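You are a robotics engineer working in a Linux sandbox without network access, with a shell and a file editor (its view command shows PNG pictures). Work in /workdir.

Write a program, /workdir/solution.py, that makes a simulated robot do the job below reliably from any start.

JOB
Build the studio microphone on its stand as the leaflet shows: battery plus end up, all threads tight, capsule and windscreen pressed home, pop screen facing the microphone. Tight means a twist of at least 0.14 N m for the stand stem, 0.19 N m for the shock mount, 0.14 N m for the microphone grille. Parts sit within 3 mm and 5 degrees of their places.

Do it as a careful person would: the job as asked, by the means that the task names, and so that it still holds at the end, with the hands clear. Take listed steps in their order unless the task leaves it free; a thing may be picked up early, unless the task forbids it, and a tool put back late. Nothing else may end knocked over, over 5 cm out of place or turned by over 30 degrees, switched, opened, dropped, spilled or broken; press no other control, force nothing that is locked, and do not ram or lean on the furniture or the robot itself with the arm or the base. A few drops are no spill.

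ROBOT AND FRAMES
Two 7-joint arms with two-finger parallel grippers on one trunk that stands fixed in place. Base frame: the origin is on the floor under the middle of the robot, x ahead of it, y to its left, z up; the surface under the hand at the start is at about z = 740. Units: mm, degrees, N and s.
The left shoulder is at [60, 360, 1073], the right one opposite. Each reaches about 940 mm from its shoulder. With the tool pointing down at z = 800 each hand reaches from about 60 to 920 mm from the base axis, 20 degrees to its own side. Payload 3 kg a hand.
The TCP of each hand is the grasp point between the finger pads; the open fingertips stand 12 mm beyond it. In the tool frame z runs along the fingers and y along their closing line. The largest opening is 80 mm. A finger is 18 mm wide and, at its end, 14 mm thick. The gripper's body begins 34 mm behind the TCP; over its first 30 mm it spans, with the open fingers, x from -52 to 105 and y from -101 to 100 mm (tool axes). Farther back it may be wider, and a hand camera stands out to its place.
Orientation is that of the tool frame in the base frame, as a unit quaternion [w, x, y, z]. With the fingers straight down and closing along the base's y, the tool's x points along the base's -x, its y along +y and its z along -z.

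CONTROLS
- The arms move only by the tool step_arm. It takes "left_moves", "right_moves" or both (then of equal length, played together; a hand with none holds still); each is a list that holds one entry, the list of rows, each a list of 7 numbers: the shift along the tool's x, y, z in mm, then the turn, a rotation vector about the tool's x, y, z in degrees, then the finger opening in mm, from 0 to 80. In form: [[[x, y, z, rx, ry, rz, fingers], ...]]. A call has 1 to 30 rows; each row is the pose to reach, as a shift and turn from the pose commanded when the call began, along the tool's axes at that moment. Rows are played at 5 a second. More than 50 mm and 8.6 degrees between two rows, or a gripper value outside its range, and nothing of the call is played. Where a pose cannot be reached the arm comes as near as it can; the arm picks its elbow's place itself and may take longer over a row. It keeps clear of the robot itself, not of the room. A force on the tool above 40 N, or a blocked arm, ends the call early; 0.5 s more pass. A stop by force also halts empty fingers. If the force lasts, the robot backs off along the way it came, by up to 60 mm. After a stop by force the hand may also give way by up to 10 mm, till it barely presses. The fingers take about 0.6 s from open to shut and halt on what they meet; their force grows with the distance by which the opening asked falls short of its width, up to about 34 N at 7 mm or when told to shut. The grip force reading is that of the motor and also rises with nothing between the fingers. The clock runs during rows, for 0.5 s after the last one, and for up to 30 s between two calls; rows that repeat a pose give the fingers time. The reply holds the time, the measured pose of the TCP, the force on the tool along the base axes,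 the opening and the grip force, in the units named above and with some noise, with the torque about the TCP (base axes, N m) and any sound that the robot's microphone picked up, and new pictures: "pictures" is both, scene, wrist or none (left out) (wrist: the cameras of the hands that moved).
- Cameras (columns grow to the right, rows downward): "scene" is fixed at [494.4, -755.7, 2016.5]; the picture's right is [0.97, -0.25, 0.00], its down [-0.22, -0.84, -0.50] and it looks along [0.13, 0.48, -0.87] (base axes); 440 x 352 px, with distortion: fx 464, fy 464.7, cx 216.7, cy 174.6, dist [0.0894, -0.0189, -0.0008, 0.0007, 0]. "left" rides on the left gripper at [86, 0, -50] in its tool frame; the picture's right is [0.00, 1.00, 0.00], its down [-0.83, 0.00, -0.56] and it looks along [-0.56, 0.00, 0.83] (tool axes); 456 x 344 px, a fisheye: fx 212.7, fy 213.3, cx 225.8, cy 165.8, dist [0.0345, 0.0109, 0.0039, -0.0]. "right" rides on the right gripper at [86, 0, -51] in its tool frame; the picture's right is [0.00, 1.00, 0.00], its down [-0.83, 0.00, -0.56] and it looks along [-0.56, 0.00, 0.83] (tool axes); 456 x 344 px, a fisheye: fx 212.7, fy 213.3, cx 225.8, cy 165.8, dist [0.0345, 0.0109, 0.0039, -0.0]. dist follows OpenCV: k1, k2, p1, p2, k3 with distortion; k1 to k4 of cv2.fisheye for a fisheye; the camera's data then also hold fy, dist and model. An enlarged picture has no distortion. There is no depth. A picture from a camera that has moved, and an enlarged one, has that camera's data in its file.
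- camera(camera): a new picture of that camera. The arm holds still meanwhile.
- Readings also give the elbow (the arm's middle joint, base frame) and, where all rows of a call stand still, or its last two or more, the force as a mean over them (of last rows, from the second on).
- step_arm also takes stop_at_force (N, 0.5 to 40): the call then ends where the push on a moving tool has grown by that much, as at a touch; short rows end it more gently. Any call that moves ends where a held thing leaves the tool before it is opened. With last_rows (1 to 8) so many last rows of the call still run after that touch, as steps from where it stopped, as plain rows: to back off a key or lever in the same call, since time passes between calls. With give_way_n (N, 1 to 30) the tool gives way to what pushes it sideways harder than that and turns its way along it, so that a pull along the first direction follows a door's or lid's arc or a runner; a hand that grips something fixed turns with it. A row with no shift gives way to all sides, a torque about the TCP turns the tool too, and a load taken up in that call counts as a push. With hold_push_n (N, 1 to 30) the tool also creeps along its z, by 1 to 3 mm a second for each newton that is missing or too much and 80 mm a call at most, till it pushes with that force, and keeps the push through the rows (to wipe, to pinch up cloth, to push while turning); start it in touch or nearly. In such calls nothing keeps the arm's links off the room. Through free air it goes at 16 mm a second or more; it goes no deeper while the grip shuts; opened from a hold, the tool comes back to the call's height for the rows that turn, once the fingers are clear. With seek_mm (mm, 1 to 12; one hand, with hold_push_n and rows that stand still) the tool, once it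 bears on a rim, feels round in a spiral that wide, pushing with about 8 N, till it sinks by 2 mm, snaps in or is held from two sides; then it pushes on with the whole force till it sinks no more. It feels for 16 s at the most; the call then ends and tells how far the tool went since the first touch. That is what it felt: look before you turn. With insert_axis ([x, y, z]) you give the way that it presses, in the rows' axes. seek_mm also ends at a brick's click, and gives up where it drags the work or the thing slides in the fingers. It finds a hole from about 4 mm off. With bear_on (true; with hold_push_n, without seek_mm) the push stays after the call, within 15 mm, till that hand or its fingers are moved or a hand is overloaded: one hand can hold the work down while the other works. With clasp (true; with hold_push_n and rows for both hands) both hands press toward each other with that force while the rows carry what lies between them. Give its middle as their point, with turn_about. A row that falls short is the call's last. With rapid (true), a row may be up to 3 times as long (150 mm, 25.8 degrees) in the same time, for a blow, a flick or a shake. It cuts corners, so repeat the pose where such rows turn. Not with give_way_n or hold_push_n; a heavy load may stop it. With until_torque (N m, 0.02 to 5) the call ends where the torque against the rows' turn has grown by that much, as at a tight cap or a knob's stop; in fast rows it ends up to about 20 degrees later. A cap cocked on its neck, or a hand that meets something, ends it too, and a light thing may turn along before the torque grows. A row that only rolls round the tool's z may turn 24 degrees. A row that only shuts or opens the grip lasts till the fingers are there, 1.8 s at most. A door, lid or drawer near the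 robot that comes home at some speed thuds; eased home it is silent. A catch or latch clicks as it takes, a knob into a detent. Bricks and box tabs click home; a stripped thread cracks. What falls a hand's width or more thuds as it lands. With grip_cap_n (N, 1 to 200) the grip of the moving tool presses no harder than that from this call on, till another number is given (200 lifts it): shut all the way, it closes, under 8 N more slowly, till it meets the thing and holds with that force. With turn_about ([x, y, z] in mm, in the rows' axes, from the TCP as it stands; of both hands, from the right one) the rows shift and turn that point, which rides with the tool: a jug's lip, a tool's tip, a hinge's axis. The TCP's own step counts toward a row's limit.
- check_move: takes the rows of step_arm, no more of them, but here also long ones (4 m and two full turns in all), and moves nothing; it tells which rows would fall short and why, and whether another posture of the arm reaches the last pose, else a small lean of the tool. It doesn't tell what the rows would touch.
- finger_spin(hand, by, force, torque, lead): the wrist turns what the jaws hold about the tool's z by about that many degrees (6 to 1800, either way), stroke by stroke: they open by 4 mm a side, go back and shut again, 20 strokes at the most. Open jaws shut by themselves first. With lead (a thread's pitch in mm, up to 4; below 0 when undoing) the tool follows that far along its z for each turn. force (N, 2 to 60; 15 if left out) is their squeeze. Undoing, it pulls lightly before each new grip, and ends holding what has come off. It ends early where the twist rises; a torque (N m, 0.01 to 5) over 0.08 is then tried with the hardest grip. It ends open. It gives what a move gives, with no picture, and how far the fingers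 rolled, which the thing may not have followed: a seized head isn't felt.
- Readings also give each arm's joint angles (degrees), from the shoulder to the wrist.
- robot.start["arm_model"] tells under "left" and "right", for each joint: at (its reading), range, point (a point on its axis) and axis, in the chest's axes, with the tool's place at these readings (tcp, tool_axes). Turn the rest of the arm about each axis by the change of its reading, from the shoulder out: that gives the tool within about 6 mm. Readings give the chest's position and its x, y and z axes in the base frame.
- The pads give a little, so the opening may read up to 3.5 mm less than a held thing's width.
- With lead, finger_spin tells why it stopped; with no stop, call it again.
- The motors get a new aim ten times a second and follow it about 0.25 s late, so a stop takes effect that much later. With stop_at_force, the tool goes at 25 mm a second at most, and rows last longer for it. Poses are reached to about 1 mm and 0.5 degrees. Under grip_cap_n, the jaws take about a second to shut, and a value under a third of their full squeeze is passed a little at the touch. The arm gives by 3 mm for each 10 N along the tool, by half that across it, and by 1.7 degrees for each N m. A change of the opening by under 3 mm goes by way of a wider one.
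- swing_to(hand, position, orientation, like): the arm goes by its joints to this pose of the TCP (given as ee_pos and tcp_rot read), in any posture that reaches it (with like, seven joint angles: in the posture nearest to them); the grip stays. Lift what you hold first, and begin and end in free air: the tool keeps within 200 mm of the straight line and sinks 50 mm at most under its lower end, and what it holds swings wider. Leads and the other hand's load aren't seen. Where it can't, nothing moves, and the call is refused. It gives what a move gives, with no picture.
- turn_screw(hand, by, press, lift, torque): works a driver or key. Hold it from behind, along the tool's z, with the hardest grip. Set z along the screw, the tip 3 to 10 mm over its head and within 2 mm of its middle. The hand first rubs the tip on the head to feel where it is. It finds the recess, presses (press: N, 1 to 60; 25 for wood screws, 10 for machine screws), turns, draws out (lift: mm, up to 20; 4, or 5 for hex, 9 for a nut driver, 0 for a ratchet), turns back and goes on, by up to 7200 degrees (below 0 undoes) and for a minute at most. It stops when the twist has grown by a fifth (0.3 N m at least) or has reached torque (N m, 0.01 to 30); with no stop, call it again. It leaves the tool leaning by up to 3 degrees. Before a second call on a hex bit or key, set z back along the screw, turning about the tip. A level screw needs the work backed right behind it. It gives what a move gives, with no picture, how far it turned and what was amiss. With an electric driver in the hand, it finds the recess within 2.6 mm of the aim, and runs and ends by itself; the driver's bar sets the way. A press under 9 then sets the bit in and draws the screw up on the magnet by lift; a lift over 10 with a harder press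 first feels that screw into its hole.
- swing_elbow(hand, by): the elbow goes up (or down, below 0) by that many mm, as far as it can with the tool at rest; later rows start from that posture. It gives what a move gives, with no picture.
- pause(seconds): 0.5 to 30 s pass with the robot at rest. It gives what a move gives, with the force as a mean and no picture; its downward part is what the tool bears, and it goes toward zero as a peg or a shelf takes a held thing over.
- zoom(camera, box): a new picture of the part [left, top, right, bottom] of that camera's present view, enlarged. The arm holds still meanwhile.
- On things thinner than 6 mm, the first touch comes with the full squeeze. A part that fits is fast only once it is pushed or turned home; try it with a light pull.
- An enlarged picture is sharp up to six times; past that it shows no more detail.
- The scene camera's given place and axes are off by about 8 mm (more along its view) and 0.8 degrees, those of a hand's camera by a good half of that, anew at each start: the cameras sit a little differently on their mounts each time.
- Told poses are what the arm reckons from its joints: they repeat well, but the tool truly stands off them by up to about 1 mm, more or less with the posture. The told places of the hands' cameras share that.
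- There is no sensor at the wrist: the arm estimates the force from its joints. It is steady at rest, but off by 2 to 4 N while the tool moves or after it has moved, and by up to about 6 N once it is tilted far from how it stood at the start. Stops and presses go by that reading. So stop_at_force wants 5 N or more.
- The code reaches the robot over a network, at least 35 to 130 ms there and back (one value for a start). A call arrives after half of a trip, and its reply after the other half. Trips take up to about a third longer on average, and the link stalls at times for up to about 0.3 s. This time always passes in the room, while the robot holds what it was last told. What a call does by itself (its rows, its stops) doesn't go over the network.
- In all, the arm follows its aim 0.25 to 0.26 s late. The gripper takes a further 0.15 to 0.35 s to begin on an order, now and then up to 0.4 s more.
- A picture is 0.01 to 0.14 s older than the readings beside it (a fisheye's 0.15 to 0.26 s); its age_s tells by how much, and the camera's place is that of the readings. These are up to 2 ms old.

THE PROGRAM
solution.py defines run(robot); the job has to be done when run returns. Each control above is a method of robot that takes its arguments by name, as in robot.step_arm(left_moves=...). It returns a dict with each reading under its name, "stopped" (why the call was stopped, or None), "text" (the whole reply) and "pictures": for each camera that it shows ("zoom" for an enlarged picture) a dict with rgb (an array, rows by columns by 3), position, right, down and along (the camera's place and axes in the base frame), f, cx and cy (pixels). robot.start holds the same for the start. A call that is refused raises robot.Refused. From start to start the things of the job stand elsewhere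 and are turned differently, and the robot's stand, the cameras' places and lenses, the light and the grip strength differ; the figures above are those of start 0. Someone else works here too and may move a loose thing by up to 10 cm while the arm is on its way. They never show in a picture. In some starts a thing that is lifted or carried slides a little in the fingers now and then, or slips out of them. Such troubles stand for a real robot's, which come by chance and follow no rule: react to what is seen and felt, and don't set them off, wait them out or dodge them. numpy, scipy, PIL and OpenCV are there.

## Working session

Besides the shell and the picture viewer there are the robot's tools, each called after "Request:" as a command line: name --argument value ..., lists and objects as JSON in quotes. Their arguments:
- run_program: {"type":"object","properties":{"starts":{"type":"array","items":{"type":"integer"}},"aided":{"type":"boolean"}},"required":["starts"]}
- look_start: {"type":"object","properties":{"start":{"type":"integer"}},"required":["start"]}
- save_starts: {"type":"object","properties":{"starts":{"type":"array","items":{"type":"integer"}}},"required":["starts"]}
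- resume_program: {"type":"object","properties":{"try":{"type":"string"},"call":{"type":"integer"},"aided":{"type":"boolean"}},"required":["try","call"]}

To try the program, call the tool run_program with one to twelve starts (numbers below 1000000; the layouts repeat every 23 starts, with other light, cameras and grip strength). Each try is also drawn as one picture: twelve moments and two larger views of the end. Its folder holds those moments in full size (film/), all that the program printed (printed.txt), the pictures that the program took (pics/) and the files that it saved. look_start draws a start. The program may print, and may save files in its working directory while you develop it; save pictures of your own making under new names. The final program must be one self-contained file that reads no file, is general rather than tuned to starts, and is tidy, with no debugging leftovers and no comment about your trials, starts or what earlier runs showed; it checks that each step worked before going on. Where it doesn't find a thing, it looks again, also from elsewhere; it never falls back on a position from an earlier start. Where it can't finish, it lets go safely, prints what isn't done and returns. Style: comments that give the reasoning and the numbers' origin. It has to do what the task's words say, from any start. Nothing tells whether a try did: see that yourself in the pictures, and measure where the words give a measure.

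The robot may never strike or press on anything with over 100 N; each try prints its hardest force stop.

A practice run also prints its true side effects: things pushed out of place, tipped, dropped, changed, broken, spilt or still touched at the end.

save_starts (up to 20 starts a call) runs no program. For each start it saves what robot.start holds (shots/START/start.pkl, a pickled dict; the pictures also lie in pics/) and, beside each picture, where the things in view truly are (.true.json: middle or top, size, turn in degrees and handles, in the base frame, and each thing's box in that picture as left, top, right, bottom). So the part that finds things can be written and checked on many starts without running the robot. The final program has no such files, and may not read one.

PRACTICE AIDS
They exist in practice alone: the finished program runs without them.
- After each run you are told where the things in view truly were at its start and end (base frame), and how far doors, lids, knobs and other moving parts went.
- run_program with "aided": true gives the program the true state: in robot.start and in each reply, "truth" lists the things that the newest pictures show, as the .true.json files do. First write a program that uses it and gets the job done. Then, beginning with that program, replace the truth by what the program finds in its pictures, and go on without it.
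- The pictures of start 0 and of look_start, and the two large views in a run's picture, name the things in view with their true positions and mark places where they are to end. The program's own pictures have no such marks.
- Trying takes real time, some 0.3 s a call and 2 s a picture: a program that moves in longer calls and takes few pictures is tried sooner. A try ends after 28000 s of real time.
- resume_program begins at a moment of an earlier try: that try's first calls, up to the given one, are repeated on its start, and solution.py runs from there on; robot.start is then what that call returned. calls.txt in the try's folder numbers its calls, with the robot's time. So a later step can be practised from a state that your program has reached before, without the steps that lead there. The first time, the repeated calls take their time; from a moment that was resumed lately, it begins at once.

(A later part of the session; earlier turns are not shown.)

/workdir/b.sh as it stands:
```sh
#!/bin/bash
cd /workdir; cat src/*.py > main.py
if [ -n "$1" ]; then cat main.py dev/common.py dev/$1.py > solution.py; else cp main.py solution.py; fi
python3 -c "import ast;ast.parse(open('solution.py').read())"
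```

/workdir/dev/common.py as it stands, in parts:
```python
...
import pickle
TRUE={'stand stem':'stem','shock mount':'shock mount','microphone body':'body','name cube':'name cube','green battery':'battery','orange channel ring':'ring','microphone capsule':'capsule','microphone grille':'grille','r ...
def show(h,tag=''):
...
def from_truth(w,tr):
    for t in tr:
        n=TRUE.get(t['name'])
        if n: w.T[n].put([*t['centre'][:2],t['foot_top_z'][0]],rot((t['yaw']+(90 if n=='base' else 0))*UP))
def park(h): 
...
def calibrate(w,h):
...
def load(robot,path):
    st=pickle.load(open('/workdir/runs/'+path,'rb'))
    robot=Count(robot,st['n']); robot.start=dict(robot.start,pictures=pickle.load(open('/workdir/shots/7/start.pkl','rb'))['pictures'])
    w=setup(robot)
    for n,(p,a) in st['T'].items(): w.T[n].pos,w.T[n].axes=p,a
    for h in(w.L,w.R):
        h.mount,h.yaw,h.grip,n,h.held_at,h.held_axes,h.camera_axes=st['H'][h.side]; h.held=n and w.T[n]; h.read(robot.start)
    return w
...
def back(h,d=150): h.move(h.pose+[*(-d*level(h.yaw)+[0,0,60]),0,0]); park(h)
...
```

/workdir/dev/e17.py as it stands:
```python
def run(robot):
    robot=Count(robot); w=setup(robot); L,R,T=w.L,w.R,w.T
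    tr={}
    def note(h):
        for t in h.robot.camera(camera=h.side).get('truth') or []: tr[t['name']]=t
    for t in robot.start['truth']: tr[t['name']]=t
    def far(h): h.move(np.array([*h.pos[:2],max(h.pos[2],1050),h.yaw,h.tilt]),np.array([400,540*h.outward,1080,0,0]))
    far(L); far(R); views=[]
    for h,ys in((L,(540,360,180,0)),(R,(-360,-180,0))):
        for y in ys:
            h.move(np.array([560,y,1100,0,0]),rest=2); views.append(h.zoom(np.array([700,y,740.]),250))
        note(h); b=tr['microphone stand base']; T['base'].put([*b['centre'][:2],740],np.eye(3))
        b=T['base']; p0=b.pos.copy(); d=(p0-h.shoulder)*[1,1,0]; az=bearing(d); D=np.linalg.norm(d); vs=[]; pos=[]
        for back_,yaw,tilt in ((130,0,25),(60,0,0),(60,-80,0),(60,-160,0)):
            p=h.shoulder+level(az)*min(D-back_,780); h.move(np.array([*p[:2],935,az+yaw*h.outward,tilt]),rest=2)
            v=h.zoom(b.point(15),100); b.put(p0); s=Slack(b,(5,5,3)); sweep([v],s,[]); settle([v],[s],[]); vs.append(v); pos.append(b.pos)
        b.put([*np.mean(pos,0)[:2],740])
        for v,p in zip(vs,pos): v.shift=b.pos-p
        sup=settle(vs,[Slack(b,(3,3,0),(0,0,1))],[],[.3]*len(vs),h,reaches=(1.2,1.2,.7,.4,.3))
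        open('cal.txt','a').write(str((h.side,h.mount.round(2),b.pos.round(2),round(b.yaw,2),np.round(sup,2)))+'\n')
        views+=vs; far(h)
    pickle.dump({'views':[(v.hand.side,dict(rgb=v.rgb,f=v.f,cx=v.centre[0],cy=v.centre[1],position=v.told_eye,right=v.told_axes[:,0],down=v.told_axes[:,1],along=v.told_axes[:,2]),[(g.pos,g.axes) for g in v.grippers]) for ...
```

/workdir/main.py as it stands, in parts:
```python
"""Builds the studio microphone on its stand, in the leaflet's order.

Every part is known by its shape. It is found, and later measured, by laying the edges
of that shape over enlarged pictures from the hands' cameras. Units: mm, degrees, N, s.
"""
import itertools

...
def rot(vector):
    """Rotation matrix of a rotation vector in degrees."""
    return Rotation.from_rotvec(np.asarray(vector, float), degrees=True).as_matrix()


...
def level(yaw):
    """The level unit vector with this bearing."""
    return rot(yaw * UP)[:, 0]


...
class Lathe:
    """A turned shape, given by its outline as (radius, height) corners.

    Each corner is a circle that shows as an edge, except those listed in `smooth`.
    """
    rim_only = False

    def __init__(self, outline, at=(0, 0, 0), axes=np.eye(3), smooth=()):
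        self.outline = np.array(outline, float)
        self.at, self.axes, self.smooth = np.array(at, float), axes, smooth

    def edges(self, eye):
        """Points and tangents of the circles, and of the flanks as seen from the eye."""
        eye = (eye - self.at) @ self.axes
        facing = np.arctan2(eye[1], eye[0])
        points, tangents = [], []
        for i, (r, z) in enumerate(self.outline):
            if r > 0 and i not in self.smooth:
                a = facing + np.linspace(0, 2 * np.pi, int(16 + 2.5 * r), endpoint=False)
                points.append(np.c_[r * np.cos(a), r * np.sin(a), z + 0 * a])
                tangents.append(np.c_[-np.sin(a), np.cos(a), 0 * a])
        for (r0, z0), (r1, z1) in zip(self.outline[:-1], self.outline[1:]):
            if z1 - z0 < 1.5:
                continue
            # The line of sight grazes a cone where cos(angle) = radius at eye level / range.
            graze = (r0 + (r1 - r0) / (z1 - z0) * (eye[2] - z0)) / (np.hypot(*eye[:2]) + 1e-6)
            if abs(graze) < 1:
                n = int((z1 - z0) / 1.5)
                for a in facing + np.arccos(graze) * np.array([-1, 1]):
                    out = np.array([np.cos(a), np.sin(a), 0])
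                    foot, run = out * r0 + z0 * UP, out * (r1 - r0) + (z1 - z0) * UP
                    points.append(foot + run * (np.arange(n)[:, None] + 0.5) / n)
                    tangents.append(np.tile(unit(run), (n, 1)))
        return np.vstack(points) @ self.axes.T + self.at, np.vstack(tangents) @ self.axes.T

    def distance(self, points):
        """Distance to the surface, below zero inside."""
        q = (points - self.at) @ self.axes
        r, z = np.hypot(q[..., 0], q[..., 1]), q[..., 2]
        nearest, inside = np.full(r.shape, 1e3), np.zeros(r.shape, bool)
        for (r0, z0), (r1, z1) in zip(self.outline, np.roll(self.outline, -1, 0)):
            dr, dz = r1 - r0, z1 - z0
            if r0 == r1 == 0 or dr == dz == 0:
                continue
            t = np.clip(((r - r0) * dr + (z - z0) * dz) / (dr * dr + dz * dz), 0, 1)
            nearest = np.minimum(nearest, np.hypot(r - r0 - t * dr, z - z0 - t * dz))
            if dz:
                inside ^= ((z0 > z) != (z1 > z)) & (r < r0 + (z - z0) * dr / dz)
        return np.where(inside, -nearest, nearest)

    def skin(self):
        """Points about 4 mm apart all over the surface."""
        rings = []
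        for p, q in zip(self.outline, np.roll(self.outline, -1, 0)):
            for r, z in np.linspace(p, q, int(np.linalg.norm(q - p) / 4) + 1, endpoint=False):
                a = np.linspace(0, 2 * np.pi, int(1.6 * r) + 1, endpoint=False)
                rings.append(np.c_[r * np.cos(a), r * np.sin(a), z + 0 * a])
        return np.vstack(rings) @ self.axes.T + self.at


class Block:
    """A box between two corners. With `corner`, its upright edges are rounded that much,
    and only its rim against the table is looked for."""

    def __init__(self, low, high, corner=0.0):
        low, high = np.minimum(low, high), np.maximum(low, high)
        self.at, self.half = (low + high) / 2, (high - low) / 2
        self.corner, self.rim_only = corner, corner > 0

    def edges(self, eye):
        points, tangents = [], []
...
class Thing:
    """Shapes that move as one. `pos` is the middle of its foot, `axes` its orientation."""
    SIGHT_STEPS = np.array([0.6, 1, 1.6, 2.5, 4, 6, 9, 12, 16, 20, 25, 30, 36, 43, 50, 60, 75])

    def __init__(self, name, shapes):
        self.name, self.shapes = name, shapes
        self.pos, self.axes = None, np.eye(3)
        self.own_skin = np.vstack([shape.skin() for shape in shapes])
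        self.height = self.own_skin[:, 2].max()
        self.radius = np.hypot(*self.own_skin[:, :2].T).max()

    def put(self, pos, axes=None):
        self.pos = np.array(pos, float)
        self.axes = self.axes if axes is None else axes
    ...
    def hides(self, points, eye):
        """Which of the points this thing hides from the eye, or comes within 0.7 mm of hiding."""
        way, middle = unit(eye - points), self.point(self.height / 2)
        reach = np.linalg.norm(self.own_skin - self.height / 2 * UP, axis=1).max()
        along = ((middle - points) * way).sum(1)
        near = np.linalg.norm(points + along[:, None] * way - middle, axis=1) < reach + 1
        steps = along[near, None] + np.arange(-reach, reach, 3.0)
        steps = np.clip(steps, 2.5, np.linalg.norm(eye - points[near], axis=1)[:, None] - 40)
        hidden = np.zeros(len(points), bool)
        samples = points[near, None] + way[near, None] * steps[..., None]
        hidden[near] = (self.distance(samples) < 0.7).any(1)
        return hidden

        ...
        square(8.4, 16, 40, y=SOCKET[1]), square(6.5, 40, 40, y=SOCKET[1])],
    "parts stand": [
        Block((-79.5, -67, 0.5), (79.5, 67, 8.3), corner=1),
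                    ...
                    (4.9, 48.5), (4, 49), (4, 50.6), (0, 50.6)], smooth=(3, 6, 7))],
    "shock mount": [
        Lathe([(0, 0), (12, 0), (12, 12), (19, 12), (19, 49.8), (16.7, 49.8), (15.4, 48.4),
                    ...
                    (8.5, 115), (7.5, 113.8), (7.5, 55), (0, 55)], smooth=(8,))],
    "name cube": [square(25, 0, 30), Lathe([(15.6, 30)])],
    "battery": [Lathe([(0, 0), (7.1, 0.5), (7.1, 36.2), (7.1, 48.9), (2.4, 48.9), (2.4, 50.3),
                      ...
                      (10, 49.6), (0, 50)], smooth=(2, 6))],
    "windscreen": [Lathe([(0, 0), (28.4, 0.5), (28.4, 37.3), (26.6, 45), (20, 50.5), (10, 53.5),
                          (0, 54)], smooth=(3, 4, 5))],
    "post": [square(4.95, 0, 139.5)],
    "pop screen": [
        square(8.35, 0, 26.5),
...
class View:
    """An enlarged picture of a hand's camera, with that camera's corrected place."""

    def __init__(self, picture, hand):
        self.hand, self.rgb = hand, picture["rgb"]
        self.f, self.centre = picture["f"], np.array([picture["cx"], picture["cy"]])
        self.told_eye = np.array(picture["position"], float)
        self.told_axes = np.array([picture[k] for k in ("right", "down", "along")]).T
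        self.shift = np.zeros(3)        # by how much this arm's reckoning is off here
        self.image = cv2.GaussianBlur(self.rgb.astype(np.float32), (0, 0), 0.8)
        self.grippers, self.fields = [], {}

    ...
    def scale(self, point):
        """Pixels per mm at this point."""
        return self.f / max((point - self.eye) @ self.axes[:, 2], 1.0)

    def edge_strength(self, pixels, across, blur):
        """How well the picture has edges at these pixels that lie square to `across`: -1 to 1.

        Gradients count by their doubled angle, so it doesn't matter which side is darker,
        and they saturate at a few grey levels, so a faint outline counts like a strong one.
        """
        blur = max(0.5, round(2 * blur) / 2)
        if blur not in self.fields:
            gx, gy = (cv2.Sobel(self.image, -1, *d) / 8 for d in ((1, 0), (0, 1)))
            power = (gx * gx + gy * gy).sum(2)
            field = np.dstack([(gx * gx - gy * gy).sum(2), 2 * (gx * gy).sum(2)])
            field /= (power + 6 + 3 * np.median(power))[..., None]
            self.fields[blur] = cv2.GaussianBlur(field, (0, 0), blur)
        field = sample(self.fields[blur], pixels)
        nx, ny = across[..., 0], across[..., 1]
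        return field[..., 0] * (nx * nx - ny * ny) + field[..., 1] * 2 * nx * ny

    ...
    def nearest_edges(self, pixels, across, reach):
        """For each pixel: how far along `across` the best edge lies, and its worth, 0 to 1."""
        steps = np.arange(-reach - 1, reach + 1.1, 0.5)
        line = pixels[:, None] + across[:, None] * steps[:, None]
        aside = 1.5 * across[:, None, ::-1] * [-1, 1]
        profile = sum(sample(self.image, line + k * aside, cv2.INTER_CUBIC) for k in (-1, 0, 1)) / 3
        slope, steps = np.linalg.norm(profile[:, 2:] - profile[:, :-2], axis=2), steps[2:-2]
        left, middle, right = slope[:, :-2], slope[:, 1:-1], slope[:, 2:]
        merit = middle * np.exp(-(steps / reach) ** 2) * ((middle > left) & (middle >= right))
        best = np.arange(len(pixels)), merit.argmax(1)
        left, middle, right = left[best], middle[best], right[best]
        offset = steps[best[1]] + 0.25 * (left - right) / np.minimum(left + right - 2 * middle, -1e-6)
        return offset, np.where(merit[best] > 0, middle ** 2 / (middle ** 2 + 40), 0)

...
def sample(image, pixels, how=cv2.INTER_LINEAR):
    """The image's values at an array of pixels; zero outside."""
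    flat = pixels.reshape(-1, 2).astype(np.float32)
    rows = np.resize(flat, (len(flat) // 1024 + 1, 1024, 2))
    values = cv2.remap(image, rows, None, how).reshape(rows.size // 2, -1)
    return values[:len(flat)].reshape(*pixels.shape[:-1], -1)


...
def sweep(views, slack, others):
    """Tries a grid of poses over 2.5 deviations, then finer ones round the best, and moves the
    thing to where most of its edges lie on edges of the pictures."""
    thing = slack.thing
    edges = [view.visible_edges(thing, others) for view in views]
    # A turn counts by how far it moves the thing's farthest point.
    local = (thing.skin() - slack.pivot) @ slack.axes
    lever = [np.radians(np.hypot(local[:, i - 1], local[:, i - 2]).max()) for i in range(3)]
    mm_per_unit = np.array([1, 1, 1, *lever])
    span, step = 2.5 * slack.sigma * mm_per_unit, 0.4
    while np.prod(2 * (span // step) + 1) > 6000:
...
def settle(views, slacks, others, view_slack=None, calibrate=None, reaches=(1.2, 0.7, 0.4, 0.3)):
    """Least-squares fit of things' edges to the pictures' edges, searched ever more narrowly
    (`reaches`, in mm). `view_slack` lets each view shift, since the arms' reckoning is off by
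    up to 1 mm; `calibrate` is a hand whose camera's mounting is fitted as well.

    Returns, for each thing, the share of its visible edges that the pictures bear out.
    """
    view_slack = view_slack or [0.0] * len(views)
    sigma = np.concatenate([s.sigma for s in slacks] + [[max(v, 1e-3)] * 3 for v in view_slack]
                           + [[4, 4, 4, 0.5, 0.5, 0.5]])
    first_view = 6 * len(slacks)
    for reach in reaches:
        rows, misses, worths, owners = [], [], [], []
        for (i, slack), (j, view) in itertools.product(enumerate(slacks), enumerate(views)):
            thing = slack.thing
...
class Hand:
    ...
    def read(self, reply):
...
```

```bash
cd /workdir && mkdir -p old && cp -r src old/src_v1 && cat > src/a_core.py <<'E'
"""Builds the studio microphone on its stand, in the leaflet's order.

Every part is known by its shape. It is found, and later measured, by laying the edges of that
shape over enlarged pictures from the hands' cameras. One hand carries a part to its place while
the other one watches from the side. Units: mm, degrees, N, N m.
"""
import functools
import itertools
from collections import namedtuple

import cv2
import numpy as np
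from scipy.spatial.transform import Rotation

TABLE = 740.0                       # height of the table top, from the task
UP = np.array([0.0, 0.0, 1.0])


class Setback(Exception):
    """Something did not go as planned: look again, then try again."""


def rot(vector):
    """Rotation matrix of a rotation vector in degrees."""
    return Rotation.from_rotvec(np.asarray(vector, float), degrees=True).as_matrix()


def rotvec(matrix):
    return Rotation.from_matrix(matrix).as_rotvec(degrees=True)


def length(v):
    return np.linalg.norm(v, axis=-1)


def unit(v):
    return v / np.maximum(length(v)[..., None], 1e-9)


def bearing(v):
    return np.degrees(np.arctan2(v[1], v[0]))


def wrap(angle, period=360.0):
    return (angle + period / 2) % period - period / 2


def level(yaw):
    """The level unit vector with this bearing."""
    return np.array([np.cos(np.radians(yaw)), np.sin(np.radians(yaw)), 0.0])


def grid(*lines):
    """All combinations of the values, one per row."""
    return np.stack(np.meshgrid(*lines), -1).reshape(-1, len(lines)).astype(float)


def thin(points, most):
    return points[::len(points) // most + 1]


# ---------------------------------------------------------------- shapes

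class Lathe:
    """A turned shape, given by its outline as (radius, height) corners.

    Each corner is a circle that shows as an edge, except those listed in `smooth`.
    """
    rim_only = False

    def __init__(self, outline, at=(0, 0, 0), axes=np.eye(3), smooth=()):
        self.outline = np.array(outline, float)
        self.at, self.axes, self.smooth = np.array(at, float), axes, smooth

    def edges(self, eye):
        """Points and tangents of the circles, and of the flanks as seen from the eye."""
        eye = (eye - self.at) @ self.axes
        facing = np.arctan2(eye[1], eye[0])
        points, tangents = [], []
        for i, (r, z) in enumerate(self.outline):
            if r > 0 and i not in self.smooth:
                a = facing + np.linspace(0, 2 * np.pi, int(16 + 2.5 * r), endpoint=False)
                points.append(np.c_[r * np.cos(a), r * np.sin(a), z + 0 * a])
                tangents.append(np.c_[-np.sin(a), np.cos(a), 0 * a])
        for (r0, z0), (r1, z1) in zip(self.outline[:-1], self.outline[1:]):
            if z1 - z0 < 1.5:
                continue
            # The line of sight grazes a cone where cos(angle) = radius at eye level / range.
            graze = (r0 + (r1 - r0) / (z1 - z0) * (eye[2] - z0)) / (length(eye[:2]) + 1e-6)
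            if abs(graze) < 1:
                n = int((z1 - z0) / 1.5)
                for a in facing + np.arccos(graze) * np.array([-1, 1]):
                    out = np.array([np.cos(a), np.sin(a), 0])
                    foot, run = out * r0 + z0 * UP, out * (r1 - r0) + (z1 - z0) * UP
                    points.append(foot + run * (np.arange(n)[:, None] + 0.5) / n)
                    tangents.append(np.tile(unit(run), (n, 1)))
        return np.vstack(points) @ self.axes.T + self.at, np.vstack(tangents) @ self.axes.T

    def distance(self, points):
        """Distance to the surface, below zero inside."""
        q = (points - self.at) @ self.axes
        r, z = np.hypot(q[..., 0], q[..., 1]), q[..., 2]
        nearest, inside = np.full(r.shape, 1e3), np.zeros(r.shape, bool)
        for (r0, z0), (r1, z1) in zip(self.outline, np.roll(self.outline, -1, 0)):
            dr, dz = r1 - r0, z1 - z0
            if r0 == r1 == 0 or dr == dz == 0:
                continue
            t = np.clip(((r - r0) * dr + (z - z0) * dz) / (dr * dr + dz * dz), 0, 1)
            nearest = np.minimum(nearest, np.hypot(r - r0 - t * dr, z - z0 - t * dz))
            if dz:
                inside ^= ((z0 > z) != (z1 > z)) & (r < r0 + (z - z0) * dr / dz)
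        return np.where(inside, -nearest, nearest)

    def skin(self):
        """Points about 4 mm apart all over the surface."""
        rings = []
        for p, q in zip(self.outline, np.roll(self.outline, -1, 0)):
            for r, z in np.linspace(p, q, int(length(q - p) / 4) + 1, endpoint=False):
                a = np.linspace(0, 2 * np.pi, int(1.6 * r) + 1, endpoint=False)
                rings.append(np.c_[r * np.cos(a), r * np.sin(a), z + 0 * a])
        return np.vstack(rings) @ self.axes.T + self.at


class Block:
    """A box between two corners. With `corner`, its upright edges are rounded that much,
    and only its rim against the table is looked for."""

    def __init__(self, low, high, corner=0.0):
        low, high = np.minimum(low, high), np.maximum(low, high)
        self.at, self.half = (low + high) / 2, (high - low) / 2
        self.corner, self.rim_only = corner, corner > 0

    def edges(self, eye):
        points, tangents = [], []
        for i in range(2 if self.corner else 3):
            j, k = (i + 1) % 3, (i + 2) % 3
            n = int(min(1.4 * self.half[i], 40))
            for u, v in itertools.product({-self.half[j], self.half[j]},
                                          {-self.half[k], self.half[k]}):
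                line = np.zeros((n, 3))
                line[:, i] = np.linspace(-0.9, 0.9, n) * (self.half[i] - self.corner)
                line[:, j], line[:, k] = u, v
                points.append(line)
                tangents.append(np.tile(np.eye(3)[i], (n, 1)))
        return np.vstack(points) + self.at, np.vstack(tangents)

    def distance(self, points):
        q = np.abs(points - self.at) - self.half
        x, y, z = q[..., 0] + self.corner, q[..., 1] + self.corner, q[..., 2]
        flat = (np.hypot(np.maximum(x, 0), np.maximum(y, 0))
                + np.minimum(np.maximum(x, y), 0) - self.corner)
        return np.where((flat > 0) & (z > 0), np.hypot(flat, z), np.maximum(flat, z))

    def skin(self, spacing=6):
        points = grid(*(np.linspace(-h, h, int(2 * h / spacing) + 2) for h in self.half)) + self.at
        return points[np.abs(self.distance(points)) < 2]


def square(half, z0, z1, x=0.0, y=0.0):
    return Block((x - half, y - half, z0), (x + half, y + half, z1))


class Thing:
    """Shapes that move as one. `pos` is the middle of its foot, `axes` its orientation.

    It looks the same when turned by `period` about its axis (0: by any angle). `tint` is its
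    colour against the table's, as logarithms of brightness, red over blue, green over both.
    """
    SIGHT_STEPS = np.array([0.6, 1, 1.6, 2.5, 4, 6, 9, 12, 16, 20, 25, 30, 36, 43, 50, 60, 75])

    def __init__(self, name, shapes, period=0, tint=None):
        self.name, self.shapes, self.period, self.tint = name, shapes, period, tint
        self.pos, self.axes = None, np.eye(3)
        self.own_skin = np.vstack([shape.skin() for shape in shapes])
        self.height = self.own_skin[:, 2].max()
        self.radius = length(self.own_skin[:, :2]).max()
        self.size = length(self.own_skin - self.height / 2 * UP).max()

    def put(self, pos, axes=None):
        self.pos = np.array(pos, float)
        self.axes = self.axes if axes is None else axes

    def point(self, height):
        return self.pos + height * self.axes[:, 2]

    @property
    def middle(self):
        return self.point(self.height / 2)

    @property
    def yaw(self):
        return bearing(self.axes[:, 1]) - 90

    @property
    def lean(self):
        return np.degrees(np.arccos(np.clip(self.axes[2, 2], -1, 1)))

    def skin(self):
        return self.own_skin @ self.axes.T + self.pos

    def distance(self, points):
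        local = (points - self.pos) @ self.axes
        return np.min([shape.distance(local) for shape in self.shapes], axis=0)

    def hides(self, points, eye):
        """Which of the points this thing hides from the eye, or comes within 0.7 mm of hiding."""
        way = unit(eye - points)
        along = ((self.middle - points) * way).sum(1)
        near = length(points + along[:, None] * way - self.middle) < self.size + 1
        hidden = np.zeros(len(points), bool)
        if near.any():
            steps = along[near, None] + np.arange(-self.size, self.size, 3.0)
            steps = np.clip(steps, 2.5, length(eye - points[near])[:, None] - 40)
            samples = points[near, None] + way[near, None] * steps[..., None]
            hidden[near] = (self.distance(samples) < 0.7).any(1)
        return hidden

    def edges(self, eye):
        """The edges that face the eye: points and tangents."""
        eye = (eye - self.pos) @ self.axes
        found = []
        for shape in self.shapes:
            points, tangents = shape.edges(eye)
            sight = unit(eye - points)[:, None] * self.SIGHT_STEPS[:, None]
            clear = np.ones(len(points), bool)
            for other in self.shapes:
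                clear &= (other.distance(points[:, None] + sight) > -0.03).all(1)
            if shape.rim_only:
                clear &= (shape.distance(points[:, None] - sight) > -0.03).all(1)
            found.append(np.c_[points, tangents][clear])
        found = np.vstack(found)
        return found[:, :3] @ self.axes.T + self.pos, found[:, 3:] @ self.axes.T

    def rest(self, lean):
        """How it rests on the table with its axis about `lean` from upright (0, 90 or 180):
        its pos from the spot under its middle, and its axes."""
        # Lying, it settles at the slope that brings its mass lowest.
        ways = [rot([0, angle, 0]) for angle in ([lean] if lean != 90 else range(75, 106))]
        axes = min(ways, key=lambda a: (self.own_skin @ a[2]).mean() - (self.own_skin @ a[2]).min())
        return np.array([-axes[0, 2] * self.height / 2, 0, -(self.own_skin @ axes[2]).min()]), axes


# ---------------------------------------------------------------- the kit
# All sizes were measured by fitting these shapes to close pictures from several sides.

STUD, SOCKET = (0, 25), (0, -50)            # on the base, whose lettering faces its -x
HOLDER, PEG = (6, 37.6), (63.5, 7.5)        # on the parts stand, for the post and the pop screen
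BLACK = (-1.0, 0, 0)

# Where the pads may take a part: its width there, the stretch of its axis with that width, TCP
# heights to try, the closing line's angle from the part's y, and how far the TCP stays back.
Grip = namedtuple("Grip", "width band heights phase back", defaults=(0, 0))
# Pitch; TCP height over the part's foot while turning; squeeze for running on and for tightening.
Thread = namedtuple("Thread", "pitch height squeeze")


class Part(Thing):
    """A part and its place: on `mate`, over the point `at` of the base.

    Heights of its foot over the base's: `mouth` where it first meets its mate, `rest` where it
    stops when pushed on, `seat` where it ends. It may be let go up to `slide` above its rest
    where the fingers can't follow it further. `squeeze` is the grip that it takes.
    """

    def __init__(self, name, shapes, tint, mate, mouth, seat, grips, period=0, at=STUD,
                 rest=None, slide=0, squeeze=34, thread=None):
        super().__init__(name, shapes, period, tint)
        self.mate, self.at, self.mouth, self.seat = mate, at, mouth, seat
        self.stop = seat if rest is None else rest
        self.grips, self.slide, self.squeeze, self.thread = grips, slide, squeeze, thread


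def make_kit():
    """The base, the parts stand, and the parts in the leaflet's order."""
    base = Thing("base", period=360, tint=(-0.8, 0, 0), shapes=[
        Block((-59.7, -84.6, 0), (59.7, 84.6, 14.8), corner=32),
        Lathe([(0, 16), (16, 16), (14, 20), (4.9, 20), (4.9, 30), (4, 31.8), (0, 31.8)],
              at=(*STUD, 0), smooth=(4,)),
        square(8.4, 16, 40, *SOCKET), square(6.5, 40, 40, *SOCKET)])
    stand = Thing("parts stand", period=360, tint=(-0.1, 0.3, 0.04), shapes=[
        Block((-79.5, -67, 0.5), (79.5, 67, 8.3), corner=1),
        Lathe([(15.5, 9), (19, 9), (19, 29.5), (15.5, 29.5)], at=(-56, 38, 0)),
        Lathe([(7.7, 9), (11.2, 9), (11.2, 23), (7.7, 23)], at=(-57, -44, 0)),
        Lathe([(7.7, 9), (11.2, 9), (11.2, 17), (7.7, 17)], at=(3.5, -43, 0)),
        square(8.6, 9, 33, *HOLDER), square(5, 9, 49, *PEG)])
    stem = Part(
        "stem", [Lathe([(0, 0), (11, 0), (11, 14), (11, 38.6), (9.8, 39.7), (4.9, 39.7),
                        (4.9, 48.5), (4, 49), (4, 50.6), (0, 50.6)], smooth=(3, 6, 7))],
        tint=(-0.3, 0, 0), mate=base, mouth=31.8, rest=25, seat=20,
        grips=[Grip(22, (0, 38), (30,))], thread=Thread(1.5, 30, (28, 39)))
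    mount = Part(
        "shock mount",
        [Lathe([(0, 0), (12, 0), (12, 12), (19, 12), (19, 49.8), (16.7, 49.8), (15.4, 48.4),
                (15.4, 17), (0, 17)], smooth=(2, 3, 7)),
         Lathe([(24.9, 16), (28.9, 16), (28.9, 20.4), (24.9, 20.4)]),
         Lathe([(24.9, 42), (28.9, 42), (28.9, 46.5), (24.9, 46.5)])],
        tint=BLACK, mate=stem, mouth=70.6, rest=64.7, seat=59.7,
        grips=[Grip(57.8, (39, 49), (44,))], thread=Thread(1.5, 46, (11, 15)))
    body = Part(
        "body", [Lathe([(0, 0), (14.9, 0.5), (14.9, 96.9), (11.9, 96.9), (11.9, 114), (11.2, 115),
                        (8.5, 115), (7.5, 113.8), (7.5, 55), (0, 55)], smooth=(8,))],
        tint=(-0.7, 0, 0), mate=mount, mouth=109.5, seat=77.3,
        grips=[Grip(29.8, (0, 96), (88, 70))])
    cube = Part(
        "name cube", [square(25, 0, 30), Lathe([(15.6, 30)])], period=90,
        tint=(-0.5, -0.6, 0.27), mate=body, mouth=192.3, seat=109.5, slide=26,
        grips=[Grip(50, (0, 30), (30, 22, 15))])
    # The cap with the nub, the plus end, is the top; the wrapper's white band starts at 36.
    battery = Part(
        "battery", [Lathe([(0, 0), (7.1, 0.5), (7.1, 36.2), (7.1, 48.9), (2.4, 48.9), (2.4, 50.3),
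                           (0, 50.3)], smooth=(4,))],
        tint=(-0.6, 0, 0.17), mate=body, mouth=192.3, seat=133, slide=32,
        grips=[Grip(14.2, (0, 49), (49, 44))])
    ring = Part(
        "ring", [Lathe([(12.4, 0), (16.95, 0.4), (16.95, 8.5), (16.4, 9), (13.4, 9), (12.4, 8)],
                       smooth=(2,))],
        tint=(-0.4, 0.75, -0.04), mate=body, mouth=192.3, seat=174.7, squeeze=12,
        grips=[Grip(33.9, (0, 9), (13.5, 16))])
    capsule = Part(
        "capsule", [Lathe([(0, 0), (7.1, 0), (7.1, 8), (11.6, 8), (11.6, 28), (10, 32), (0, 32)],
                          smooth=(2, 4))],
        tint=(-0.55, 0.65, 0.17), mate=body, mouth=192.3, seat=184.4,
        grips=[Grip(23.2, (8, 28), (24,))])
    grille = Part(
        "grille", [Lathe([(0, 0), (16.6, 0), (16.6, 10), (21.05, 14.5), (21.05, 42), (17.9, 48.3),
                          (10, 49.6), (0, 50)], smooth=(2, 6))],
        tint=(-0.5, 0, 0), mate=body, mouth=216.4, rest=188, seat=184.6,
        grips=[Grip(42.1, (15, 42), (40, 34))], thread=Thread(1.0, 42, (15, 21)))
    windscreen = Part(
        "windscreen", [Lathe([(0, 0), (28.4, 0.5), (28.4, 37.3), (26.6, 45), (20, 50.5),
                              (10, 53.5), (0, 54)], smooth=(3, 4, 5))],
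        tint=(-0.7, 1.0, -0.48), mate=grille, mouth=234.6, seat=198.3, squeeze=15,
        grips=[Grip(56.8, (0, 38), (38, 32))])
    post = Part(
        "post", [square(4.95, 0, 139.5)], period=90,
        tint=BLACK, mate=base, at=SOCKET, mouth=40, seat=16,
        grips=[Grip(9.9, (40, 139), (120, 95))])
    # The disc's normal is the screen's x. It is taken by the rim, or by the sleeve if it lies flat.
    screen = Part(
        "pop screen",
        [square(8.35, 0, 26.5),
         Lathe([(0, -1), (34.8, -1), (34.8, -3.8), (39.7, -3.8), (39.7, 3.8), (34.8, 3.8),
                (34.8, 1), (0, 1)], at=(0, 0, 65.5), axes=rot([0, 90, 0]), smooth=(1, 6))],
        period=180, tint=BLACK, mate=post, at=SOCKET, mouth=155.5, seat=138,
        grips=[Grip(7.6, None, (65.5,), phase=90, back=35), Grip(16.7, (0, 26), (9,))])
    return base, stand, [stem, mount, body, cube, battery, ring, capsule, grille, windscreen,
                         post, screen]


@functools.cache
def gripper_shapes(opening):
    """The hand in its tool frame, fingers last: sizes from the task, and from pictures of it."""
    shapes = [Block((-22, -104, -110), (22, 104, -34)),     # body
              Block((-46, -46, -210), (46, 46, -95)),       # wrist
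              Block((-33, -90, -150), (33, 90, -75)),       # flange and handle
              Block((-53, -18, -80), (-22, 18, -43)),       # block at the back
              Block((68, -15, -80), (106, 15, -36)),        # camera
              Block((22, -8, -98), (75, 8, -60))]           # its stalk
    for side in (-1, 1):
        inner = side * opening / 2
        shapes += [Block((-9, inner, -7), (9, inner + side * 14.5, 12)),
                   Block((-10.5, inner + side * 8, -34), (10.5, inner + side * 26, -7))]
    return shapes


E
cat > src/b_vision.py <<'E'
# ---------------------------------------------------------------- measuring in pictures

def sample(image, pixels, how=cv2.INTER_LINEAR):
    """The image's values at an array of pixels; zero outside."""
    flat = pixels.reshape(-1, 2).astype(np.float32)
    rows = np.resize(flat, (len(flat) // 1024 + 1, 1024, 2))
    values = cv2.remap(image, rows, None, how).reshape(rows.size // 2, -1)
    return values[:len(flat)].reshape(*pixels.shape[:-1], image.shape[2])


class View:
    """An enlarged picture of a hand's camera, with that camera's corrected place."""

    def __init__(self, picture, hand, grippers):
        self.hand, self.grippers, self.rgb = hand, grippers, picture["rgb"]
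        self.f, self.centre = picture["f"], np.array([picture["cx"], picture["cy"]])
        self.told_eye = np.array(picture["position"], float)
        self.told_axes = np.array([picture[k] for k in ("right", "down", "along")]).T
        self.shift = np.zeros(3)        # by how much this arm's reckoning is off here
        self.image = cv2.GaussianBlur(self.rgb.astype(np.float32), (0, 0), 0.8)
        self.tints = cv2.transform(np.log(self.image + 8),
                                   np.array([[1 / 3] * 3, [1, 0, -1], [-0.5, 1, -0.5]]))
        self.fields = {}

    @property
    def eye(self):
        return self.told_eye + self.told_axes @ self.hand.mount[:3] + self.shift

    @property
    def axes(self):
        return self.told_axes @ rot(self.hand.mount[3:])

    def pixels(self, points):
        q = (points - self.eye) @ self.axes
        return q[..., :2] / np.maximum(q[..., 2:], 1.0) * self.f + self.centre

    def inside(self, pixels):
        return ((pixels > 4) & (pixels < np.array(self.rgb.shape[1::-1]) - 5)).all(-1)

    def shows(self, points):
        return self.inside(self.pixels(points))

    def scale(self, point):
        """Pixels per mm at this point."""
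        return self.f / max((point - self.eye) @ self.axes[:, 2], 1.0)

    def tint_match(self, points, tint):
        """How well the mean colour over each set of points fits the tint: 0 to 1.

        Brightness counts little, since it changes with shadow and shine."""
        miss = sample(self.tints, self.pixels(points)).mean(-2) - self.hand.table_tint - tint
        allowed = np.array([0.45, 0.16, 0.09]) + [0, 0.25, 0.15] * length(np.array(tint[1:]))
        return np.exp(-0.5 * ((miss / allowed) ** 2).sum(-1))

    def edge_strength(self, pixels, across, blur):
        """How well the picture has edges at these pixels that lie square to `across`: -1 to 1.

        Gradients count by their doubled angle, so it doesn't matter which side is darker,
        and they saturate at a few grey levels, so a faint outline counts like a strong one.
        """
        blur = max(0.5, round(2 * blur) / 2)
        if blur not in self.fields:
            gx, gy = (cv2.Sobel(self.image, -1, *d) / 8 for d in ((1, 0), (0, 1)))
            power = (gx * gx + gy * gy).sum(2)
            field = np.dstack([(gx * gx - gy * gy).sum(2), 2 * (gx * gy).sum(2)])
            field /= (power + 6 + 3 * np.median(power))[..., None]
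            self.fields[blur] = cv2.GaussianBlur(field, (0, 0), blur)
        field = sample(self.fields[blur], pixels)
        nx, ny = across[..., 0], across[..., 1]
        return field[..., 0] * (nx * nx - ny * ny) + field[..., 1] * 2 * nx * ny

    def normals(self, points, tangents):
        pixels = self.pixels(points)
        along = unit(self.pixels(points + 0.1 * tangents) - pixels)
        return pixels, along[..., ::-1] * [-1, 1]

    def nearest_edges(self, pixels, across, reach):
        """For each pixel: how far along `across` the best edge lies, and its worth, 0 to 1."""
        steps = np.arange(-reach - 1, reach + 1.1, 0.5)
        line = pixels[:, None] + across[:, None] * steps[:, None]
        aside = 1.5 * across[:, None, ::-1] * [-1, 1]
        profile = sum(sample(self.image, line + k * aside, cv2.INTER_CUBIC) for k in (-1, 0, 1)) / 3
        slope, steps = length(profile[:, 2:] - profile[:, :-2]), steps[2:-2]
        left, middle, right = slope[:, :-2], slope[:, 1:-1], slope[:, 2:]
        merit = middle * np.exp(-(steps / reach) ** 2) * ((middle > left) & (middle >= right))
        best = np.arange(len(pixels)), merit.argmax(1)
        left, middle, right = left[best], middle[best], right[best]
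        bend = np.minimum(left + right - 2 * middle, -1e-6)
        offset = steps[best[1]] + 0.25 * np.clip((left - right) / bend, -1, 1)
        return offset, np.where(merit[best] > 0, middle ** 2 / (middle ** 2 + 40), 0)

    def visible_edges(self, things, others):
        """The things' edges that are in the picture and behind nothing else."""
        found = []
        for thing in things:
            points, tangents = thing.edges(self.eye)
            keep = self.shows(points)
            for other in [*others, *self.grippers]:
                if other is not thing and other.pos is not None and keep.any():
                    keep[keep] = ~other.hides(points[keep], self.eye)
            found.append(np.c_[points, tangents][keep])
        found = np.vstack(found)
        return found[:, :3], found[:, 3:]


class Slack:
    """How far things that move as one may be from where they are thought to be: standard
    deviations of a shift along, and a turn about, three axes through a pivot."""

    def __init__(self, things, shift, turn=(0, 0, 0), axes=np.eye(3), pivot=None):
        self.things, self.axes = things, axes
        self.sigma = np.maximum(np.array([*shift, *turn], float), 1e-3)
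        self.pivot = things[0].pos.copy() if pivot is None else pivot
        self.poses = [(thing.pos.copy(), thing.axes.copy()) for thing in things]
        self.change = np.zeros(6)

    def motion(self, changes):
        """The rigid motions of these changes, as turns and offsets."""
        turns = rot(changes[..., 3:] @ self.axes.T)
        return turns, self.pivot + changes[..., :3] @ self.axes.T - turns @ self.pivot

    def apply(self, change):
        self.change = change
        turn, offset = self.motion(change)
        for thing, (pos, axes) in zip(self.things, self.poses):
            thing.put(turn @ pos + offset, turn @ axes)

    def undo(self):
        self.apply(np.zeros(6))


def sweep(views, slack, others):
    """Tries a grid of poses over 2.5 deviations, then finer ones round the best, and moves the
    things to where most of their edges lie on edges of the pictures."""
    slack.undo()
    edges = [view.visible_edges(slack.things, others) for view in views]
    # A turn counts by how far it moves the farthest point.
    local = (np.vstack([thing.skin() for thing in slack.things]) - slack.pivot) @ slack.axes
    lever = [np.radians(np.hypot(local[:, i - 1], local[:, i - 2]).max()) for i in range(3)]
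    mm_per_unit = np.array([1, 1, 1, *lever])
    span, step = 2.5 * slack.sigma * mm_per_unit, 0.4
    while True:
        while np.prod(2 * (span // step) + 1) > 4000:
            step *= 1.1
        lines = [np.arange(-(s // step), s // step + 1) * step for s in span]
        changes = slack.change + grid(*lines) / mm_per_unit
        turns, offsets = slack.motion(changes)
        turns, score = turns.swapaxes(1, 2), np.full(len(changes), 1e-3)
        for view, (points, tangents) in zip(views, edges):
            if len(points):
                pixels, across = view.normals(thin(points, 150) @ turns + offsets[:, None],
                                              thin(tangents, 150) @ turns)
                blur = 0.5 * step * view.scale(points.mean(0))
                score += view.edge_strength(pixels, across, blur).sum(1)
        slack.apply(changes[np.argmax(score * np.exp(-0.02 * ((changes / slack.sigma) ** 2).sum(1)))])
        if step < 0.6:
            return
        span, step = np.minimum(span, 1.1 * step), step / 2.5


def settle(views, slacks, others, view_slack=None, calibrate=None, reaches=(1.2, 0.7, 0.4, 0.3)):
    """Least-squares fit of things' edges to the pictures' edges, searched ever more narrowly
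    (`reaches`, in mm). `view_slack` lets each view shift, since the arms' reckoning is off by
    up to 1 mm; `calibrate` is a hand whose camera's mounting is fitted as well.

    Returns, for each slack, its support: the share of visible edges that the pictures bear out.
    """
    view_slack = view_slack or [0.0] * len(views)
    # The task gives the mounting's error as some 4 mm and 0.5 degrees.
    sigma = np.concatenate([s.sigma for s in slacks] + [[max(v, 1e-3)] * 3 for v in view_slack]
                           + [[4, 4, 4, 0.5, 0.5, 0.5]])
    origin = np.concatenate([np.zeros(6 * len(slacks)), *(v.shift for v in views), np.zeros(6)])
    first_view = 6 * len(slacks)
    for reach in reaches:
        rows, misses, worths, owners = [], [], [], []
        for (i, slack), (j, view) in itertools.product(enumerate(slacks), enumerate(views)):
            points, tangents = view.visible_edges(slack.things, others)
            if not len(points):
                continue
            pixels, across = view.normals(points, tangents)
            scale = view.scale(points.mean(0))
            miss, worth = view.nearest_edges(pixels, across, max(2.0, round(reach * scale)))
            # How each miss changes as its point moves, and so with each unknown.
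            g = np.stack([((view.pixels(points + 0.01 * e) - pixels) * across).sum(1) / 0.01
                          for e in np.eye(3)], 1)
            row = np.zeros((len(points), len(sigma)))
            pivot = slack.pivot + slack.axes @ slack.change[:3]
            row[:, 6 * i:6 * i + 6] = np.c_[g @ slack.axes,
                                            np.radians(np.cross(points - pivot, g)) @ slack.axes]
            row[:, first_view + 3 * j:first_view + 3 * j + 3] = -g
            if view.hand is calibrate:
                row[:, -6:] = -np.c_[g @ view.axes,
                                     np.radians(np.cross(points - view.eye, g)) @ view.axes]
            # Misses are counted in units of their expected size: half a pixel of blur, and
            # 0.1 mm for the facets that the round parts really have.
            noise = np.hypot(0.5, 0.1 * scale)
            rows.append(row / noise)
            misses.append(miss / noise)
            worths.append(worth)
            owners.append(np.full(len(points), i))
        if not rows:
            return [0.0] * len(slacks)
        rows, misses, worths, owners = map(np.concatenate, (rows, misses, worths, owners))
        state = np.concatenate([s.change for s in slacks] + [v.shift for v in views]
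                               + [calibrate.mount if calibrate else np.zeros(6)])
        step = np.zeros(len(sigma))
        for width in np.geomspace(max(1.5, 5 * reach), 1.5, 5):
            # Neighbouring points err alike, so eight of them count as one.
            weight = worths / (1 + ((misses - rows @ step) / width) ** 2) ** 2 / 8
            step = np.linalg.solve(rows.T @ (rows * weight[:, None]) + np.diag(sigma ** -2.0),
                                   rows.T @ (weight * misses) - (state - origin) / sigma ** 2)
        state += step
        for i, slack in enumerate(slacks):
            slack.apply(state[6 * i:6 * i + 6])
        for j, view in enumerate(views):
            view.shift = state[first_view + 3 * j:first_view + 3 * j + 3]
        if calibrate:
            calibrate.mount = state[-6:]
    borne_out = np.minimum(1, 2 * worths) * (np.abs(misses - rows @ step) < 2)
    return [borne_out[owners == i].sum() / max(30, (owners == i).sum()) for i in range(len(slacks))]


def register(view, things, others, doubt=3.0):
    """Shifts a view so that it agrees with where the things are known to be."""
    slack = Slack(things, (doubt, doubt, doubt / 2))
    sweep([view], slack, others)
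    view.shift = view.shift - slack.change[:3]
    slack.undo()


def resting_slack(thing, shift, turn):
    """The slack of a thing at rest. One that lies may be propped up on something."""
    if 20 < thing.lean < 160:
        return Slack([thing], (shift, shift, 1.5), (0, 3, turn), rot(thing.yaw * UP), thing.middle)
    return Slack([thing], (shift, shift, 0.4), (0, 0, turn if thing.period else 0))


def confirm(views, thing, others, shift=2.0, turn=2.0):
    """Fits a resting thing near where it is thought to be, in the three views that have it
    nearest their middle. Returns the support, lessened where the colour is wrong."""
    views = sorted((view for view in views if view.shows(thing.middle)),
                   key=lambda view: length(view.pixels(thing.middle) - view.centre))[:3]
    if not views:
        return 0.0
    slack = resting_slack(thing, shift, turn)
    sweep(views, slack, others)
    support, = settle(views, [slack], others, [0.0] + [1.0] * (len(views) - 1))
    colour = max(view.tint_match(thin(thing.skin(), 60), thing.tint) for view in views)
    for view in views:
        view.shift = np.zeros(3)
    return support * min(1.0, 0.3 + colour)


def search(views, thing, others, spots, lean):
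    """Tries the thing on all spots and in all directions, resting at this lean. Returns the
    likeliest pose as (support, pos, axes)."""
    offset, tipped = thing.rest(lean)
    # Steps of 12 degrees, and of 6 for large things, move no edge further than the spots do.
    turn = 6 if thing.size > 60 else 12
    yaws = np.arange(0, 360 if lean == 90 else thing.period or 1, turn)
    # Within a tile of 90 mm the thing's outline hardly changes, so it is worked out only once.
    tiles = (spots[:, :2] // 90) @ [1000, 1]
    seen = [view.shows(spots + (offset + tipped[:, 2] * thing.height / 2) * UP) for view in views]
    found = []
    for yaw in yaws:
        axes, feet = rot(yaw * UP) @ tipped, spots + rot(yaw * UP) @ offset
        colour = np.zeros((len(views), len(spots)))
        for view, shown, match in zip(views, seen, colour):
            match[shown] = view.tint_match(feet[shown, None] + thin(thing.own_skin, 24) @ axes.T,
                                           thing.tint)
        likely = colour.max(0) > 0.4
        for tile in np.unique(tiles[likely]):
            these = likely & (tiles == tile)
            thing.put(feet[these].mean(0), axes)
            score = np.zeros((len(views) + 1, these.sum()))
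            for i in np.flatnonzero(colour[:, these].max(1) > 0.2):
                points, tangents = (thin(a, 90) for a in thing.edges(views[i].eye))
                pixels = views[i].pixels(points - thing.pos + feet[these, None])
                blur = max(1.5, thing.size / 30) * views[i].scale(thing.pos)
                score[i] = colour[i, these] ** 0.3 * views[i].edge_strength(
                    pixels, views[i].normals(points, tangents)[1], blur).mean(1)
            score = np.sort(score, 0)[-2:].sum(0)
            found.append((score.max(), feet[these][score.argmax()], axes))
    fits = [(0.0, None, np.eye(3))]
    for _, pos, axes in sorted(found, key=lambda f: -f[0])[:8]:
        thing.put(pos, axes)
        support = confirm(views, thing, others, max(2.0, thing.size / 25), turn / 3)
        # Two things can't be in the same place.
        core = thin(thing.skin(), 200)
        if all((other.distance(core) < -2.5).mean() < 0.05 for other in others
               if other is not thing and other.pos is not None):
            fits.append((support, thing.pos, thing.axes))
    thing.pos = None
    return max(fits, key=lambda f: f[0])


E
cat > dev/off.py <<'E'
"""offline helpers"""
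import pickle,glob,json,time,sys
exec(open('/workdir/main.py').read())
TRUE={'stand stem':'stem','shock mount':'shock mount','microphone body':'body','name cube':'name cube','green battery':'battery','orange channel ring':'ring','microphone capsule':'capsule','microphone grille':'grille','red windscreen':'windscreen','square post':'post','pop screen':'pop screen','microphone stand base':'base','microphone parts stand':'parts stand'}
class FH:
    def __init__(s,side,mount): s.side,s.mount=side,mount
def load_survey(f):
    d=pickle.load(open(f,'rb')); H={k:FH(k,m) for k,m in d['mount'].items()}; vs=[]
    for side,pic,gs in d['views']:
        v=View(pic,H[side],[])
        for p,a in gs:
            g=Thing('gripper',gripper_shapes(80)); g.put(p,a); v.grippers.append(g)
        vs.append(v)
    tr={TRUE[k]:(np.array([*t['centre'][:2],t['foot_top_z'][0]]),t['yaw']+(90 if TRUE[k]=='base' else 0)) for k,t in d['truth'].items() if k in TRUE}
    for h,i in (('left',3),('right',10)):
        v=vs[i]; g=grid(np.arange(540,900,10),np.arange(-200,200,10),[740]); H[h].table_tint=np.median(sample(v.tints,v.pixels(g)),0)
    return vs,tr,H
E
./b.sh; cat > /tmp/s.py <<'E'
exec(open('/workdir/dev/off.py').read())
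for f in sorted(glob.glob('/workdir/runs/027_start*/survey.pkl'))[int(sys.argv[1])::2]:
    vs,tr,H=load_survey(f); wide=[vs[i] for i in (0,1,2,3,8,9,10)]
    base,stand,parts=make_kit(); O=[base,stand,*parts]; out=[]
    for t in [base,stand]+parts[:9]:
        t0=time.time(); st=max(4,t.size/12)
        spots=grid(np.arange(520,970,st),np.arange(-640,640,st),[740])
        if stand.pos is not None:
            on=stand.shapes[0].distance((spots-stand.pos)@stand.axes+4*UP)<0; spots[on,2]=749
        s,p,a=search(wide,t,O,spots,0)
        if p is not None: t.put(p,a)
        e=(p-tr[t.name][0]) if p is not None and t.name in tr else np.zeros(3)+99
        out.append('%s %.2f %s %.0f %.1fs'%(t.name[:6],s,e.round().astype(int),wrap(t.yaw-tr[t.name][1],t.period) if t.period else 0,time.time()-t0))
    for t,at,z in ((parts[9],HOLDER,9),(parts[10],PEG,31)):
        t.put(stand.pos+stand.axes@[*at,z],stand.axes); s=confirm(wide,t,O)
        out.append('%s %.2f %s %.0f'%(t.name[:6],s,(t.pos-tr[t.name][0]).round().astype(int),wrap(t.yaw-tr[t.name][1],t.period)))
    print(f[-13:-11],' | '.join(out),flush=True)
E
(OMP_NUM_THREADS=1 timeout 560 python3 /tmp/s.py 0 > /tmp/s0.txt 2>&1 &  OMP_NUM_THREADS=1 timeout 560 python3 /tmp/s.py 1 > /tmp/s1.txt 2>&1; wait); cat /tmp/s0.txt /tmp/s1.txt
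```

```text
Traceback (most recent call last):
  File "/tmp/s.py", line 10, in <module>
    s,p,a=search(wide,t,O,spots,0)
          ~~~~~~^^^^^^^^^^^^^^^^^^
  File "<string>", line 634, in search
  File "<string>", line 417, in tint_match
TypeError: can't multiply sequence by non-int of type 'numpy.float64'
Traceback (most recent call last):
  File "/tmp/s.py", line 10, in <module>
    s,p,a=search(wide,t,O,spots,0)
          ~~~~~~^^^^^^^^^^^^^^^^^^
  File "<string>", line 634, in search
  File "<string>", line 417, in tint_match
TypeError: can't multiply sequence by non-int of type 'numpy.float64'
```

```bash
cd /workdir && python3 - <<'E'
s=open('src/b_vision.py').read()
s=s.replace("allowed = np.array([0.45, 0.16, 0.09]) + [0, 0.25, 0.15] * length(np.array(tint[1:]))","allowed = [0.45, 0.16, 0.09] + np.array([0, 0.25, 0.15]) * length(tint[1:])")
open('src/b_vision.py','w').write(s)
E
./b.sh; (OMP_NUM_THREADS=1 timeout 560 python3 /tmp/s.py 0 > /tmp/s0.txt 2>&1 &  OMP_NUM_THREADS=1 timeout 560 python3 /tmp/s.py 1 > /tmp/s1.txt 2>&1; wait); cat /tmp/s0.txt /tmp/s1.txt
```

```text
46 base 0.86 [-2 -3  0] -0 69.7s | parts  0.78 [ 2 -4 -1] -1 97.0s | stem 0.86 [ 2 -1  0] 0 2.5s | shock  0.74 [0 0 0] 0 7.3s | body 0.82 [ 2 -2  0] 0 4.0s | name c 0.95 [ 2 -2  0] 1 3.8s | batter 0.76 [ 2 -1  0] 0 1.8s | ring 0.77 [0 2 0] 0 2.3s | capsul 0.81 [ 2 -3  0] 0 1.8s | grille 0.83 [ 1 -1  0] 0 3.0s | windsc 0.97 [1 1 0] 0 1.0s | post 0.59 [ 1 -4 -1] -1 | pop sc 0.80 [ 0 -4 -1] -1
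49 base 0.84 [-2  1  0] 0 75.8s | parts  0.72 [-2  2  0] -0 115.8s | stem 0.82 [0 0 0] 0 3.4s | shock  0.70 [-1  0  0] 0 6.9s | body 0.82 [0 2 0] 0 4.5s | name c 0.91 [0 0 0] 0 2.6s | batter 0.78 [-1  2  0] 0 1.5s | ring 0.88 [-1  0  0] 0 2.4s | capsul 0.71 [-4  2  0] 0 1.5s | grille 0.69 [-3  2  0] 0 2.7s | windsc 0.96 [0 1 0] 0 0.7s | post 0.55 [-2  3  0] -0 | pop sc 0.76 [-1  3  0] 0
47 base 0.88 [-1  0  0] 0 69.2s | parts  0.77 [ 0  3 -1] -1 103.7s | stem 0.79 [0 2 0] 0 3.0s | shock  0.73 [0 0 0] 0 7.3s | body 0.84 [-1  2  0] 0 4.3s | name c 0.96 [-1  1  0] -0 3.7s | batter 0.74 [1 3 0] 0 2.0s | ring 0.91 [-1  1  0] 0 2.1s | capsul 0.83 [-1  3  0] 0 1.6s | grille 0.82 [-1  1  0] 0 3.1s | windsc 0.97 [0 0 0] 0 0.3s | post 0.59 [-1  3 -1] 0 | pop sc 0.74 [ 0  3 -1] -1
Traceback (most recent call last):
  File "/tmp/s.py", line 13, in <module>
    out.append('%s %.2f %s %.0f %.1fs'%(t.name[:6],s,e.round().astype(int),wrap(t.yaw-tr[t.name][1],t.period) if t.period else 0,time.time()-t0))
                                                                                      ~~^^^^^^^^
KeyError: 'parts stand'
```

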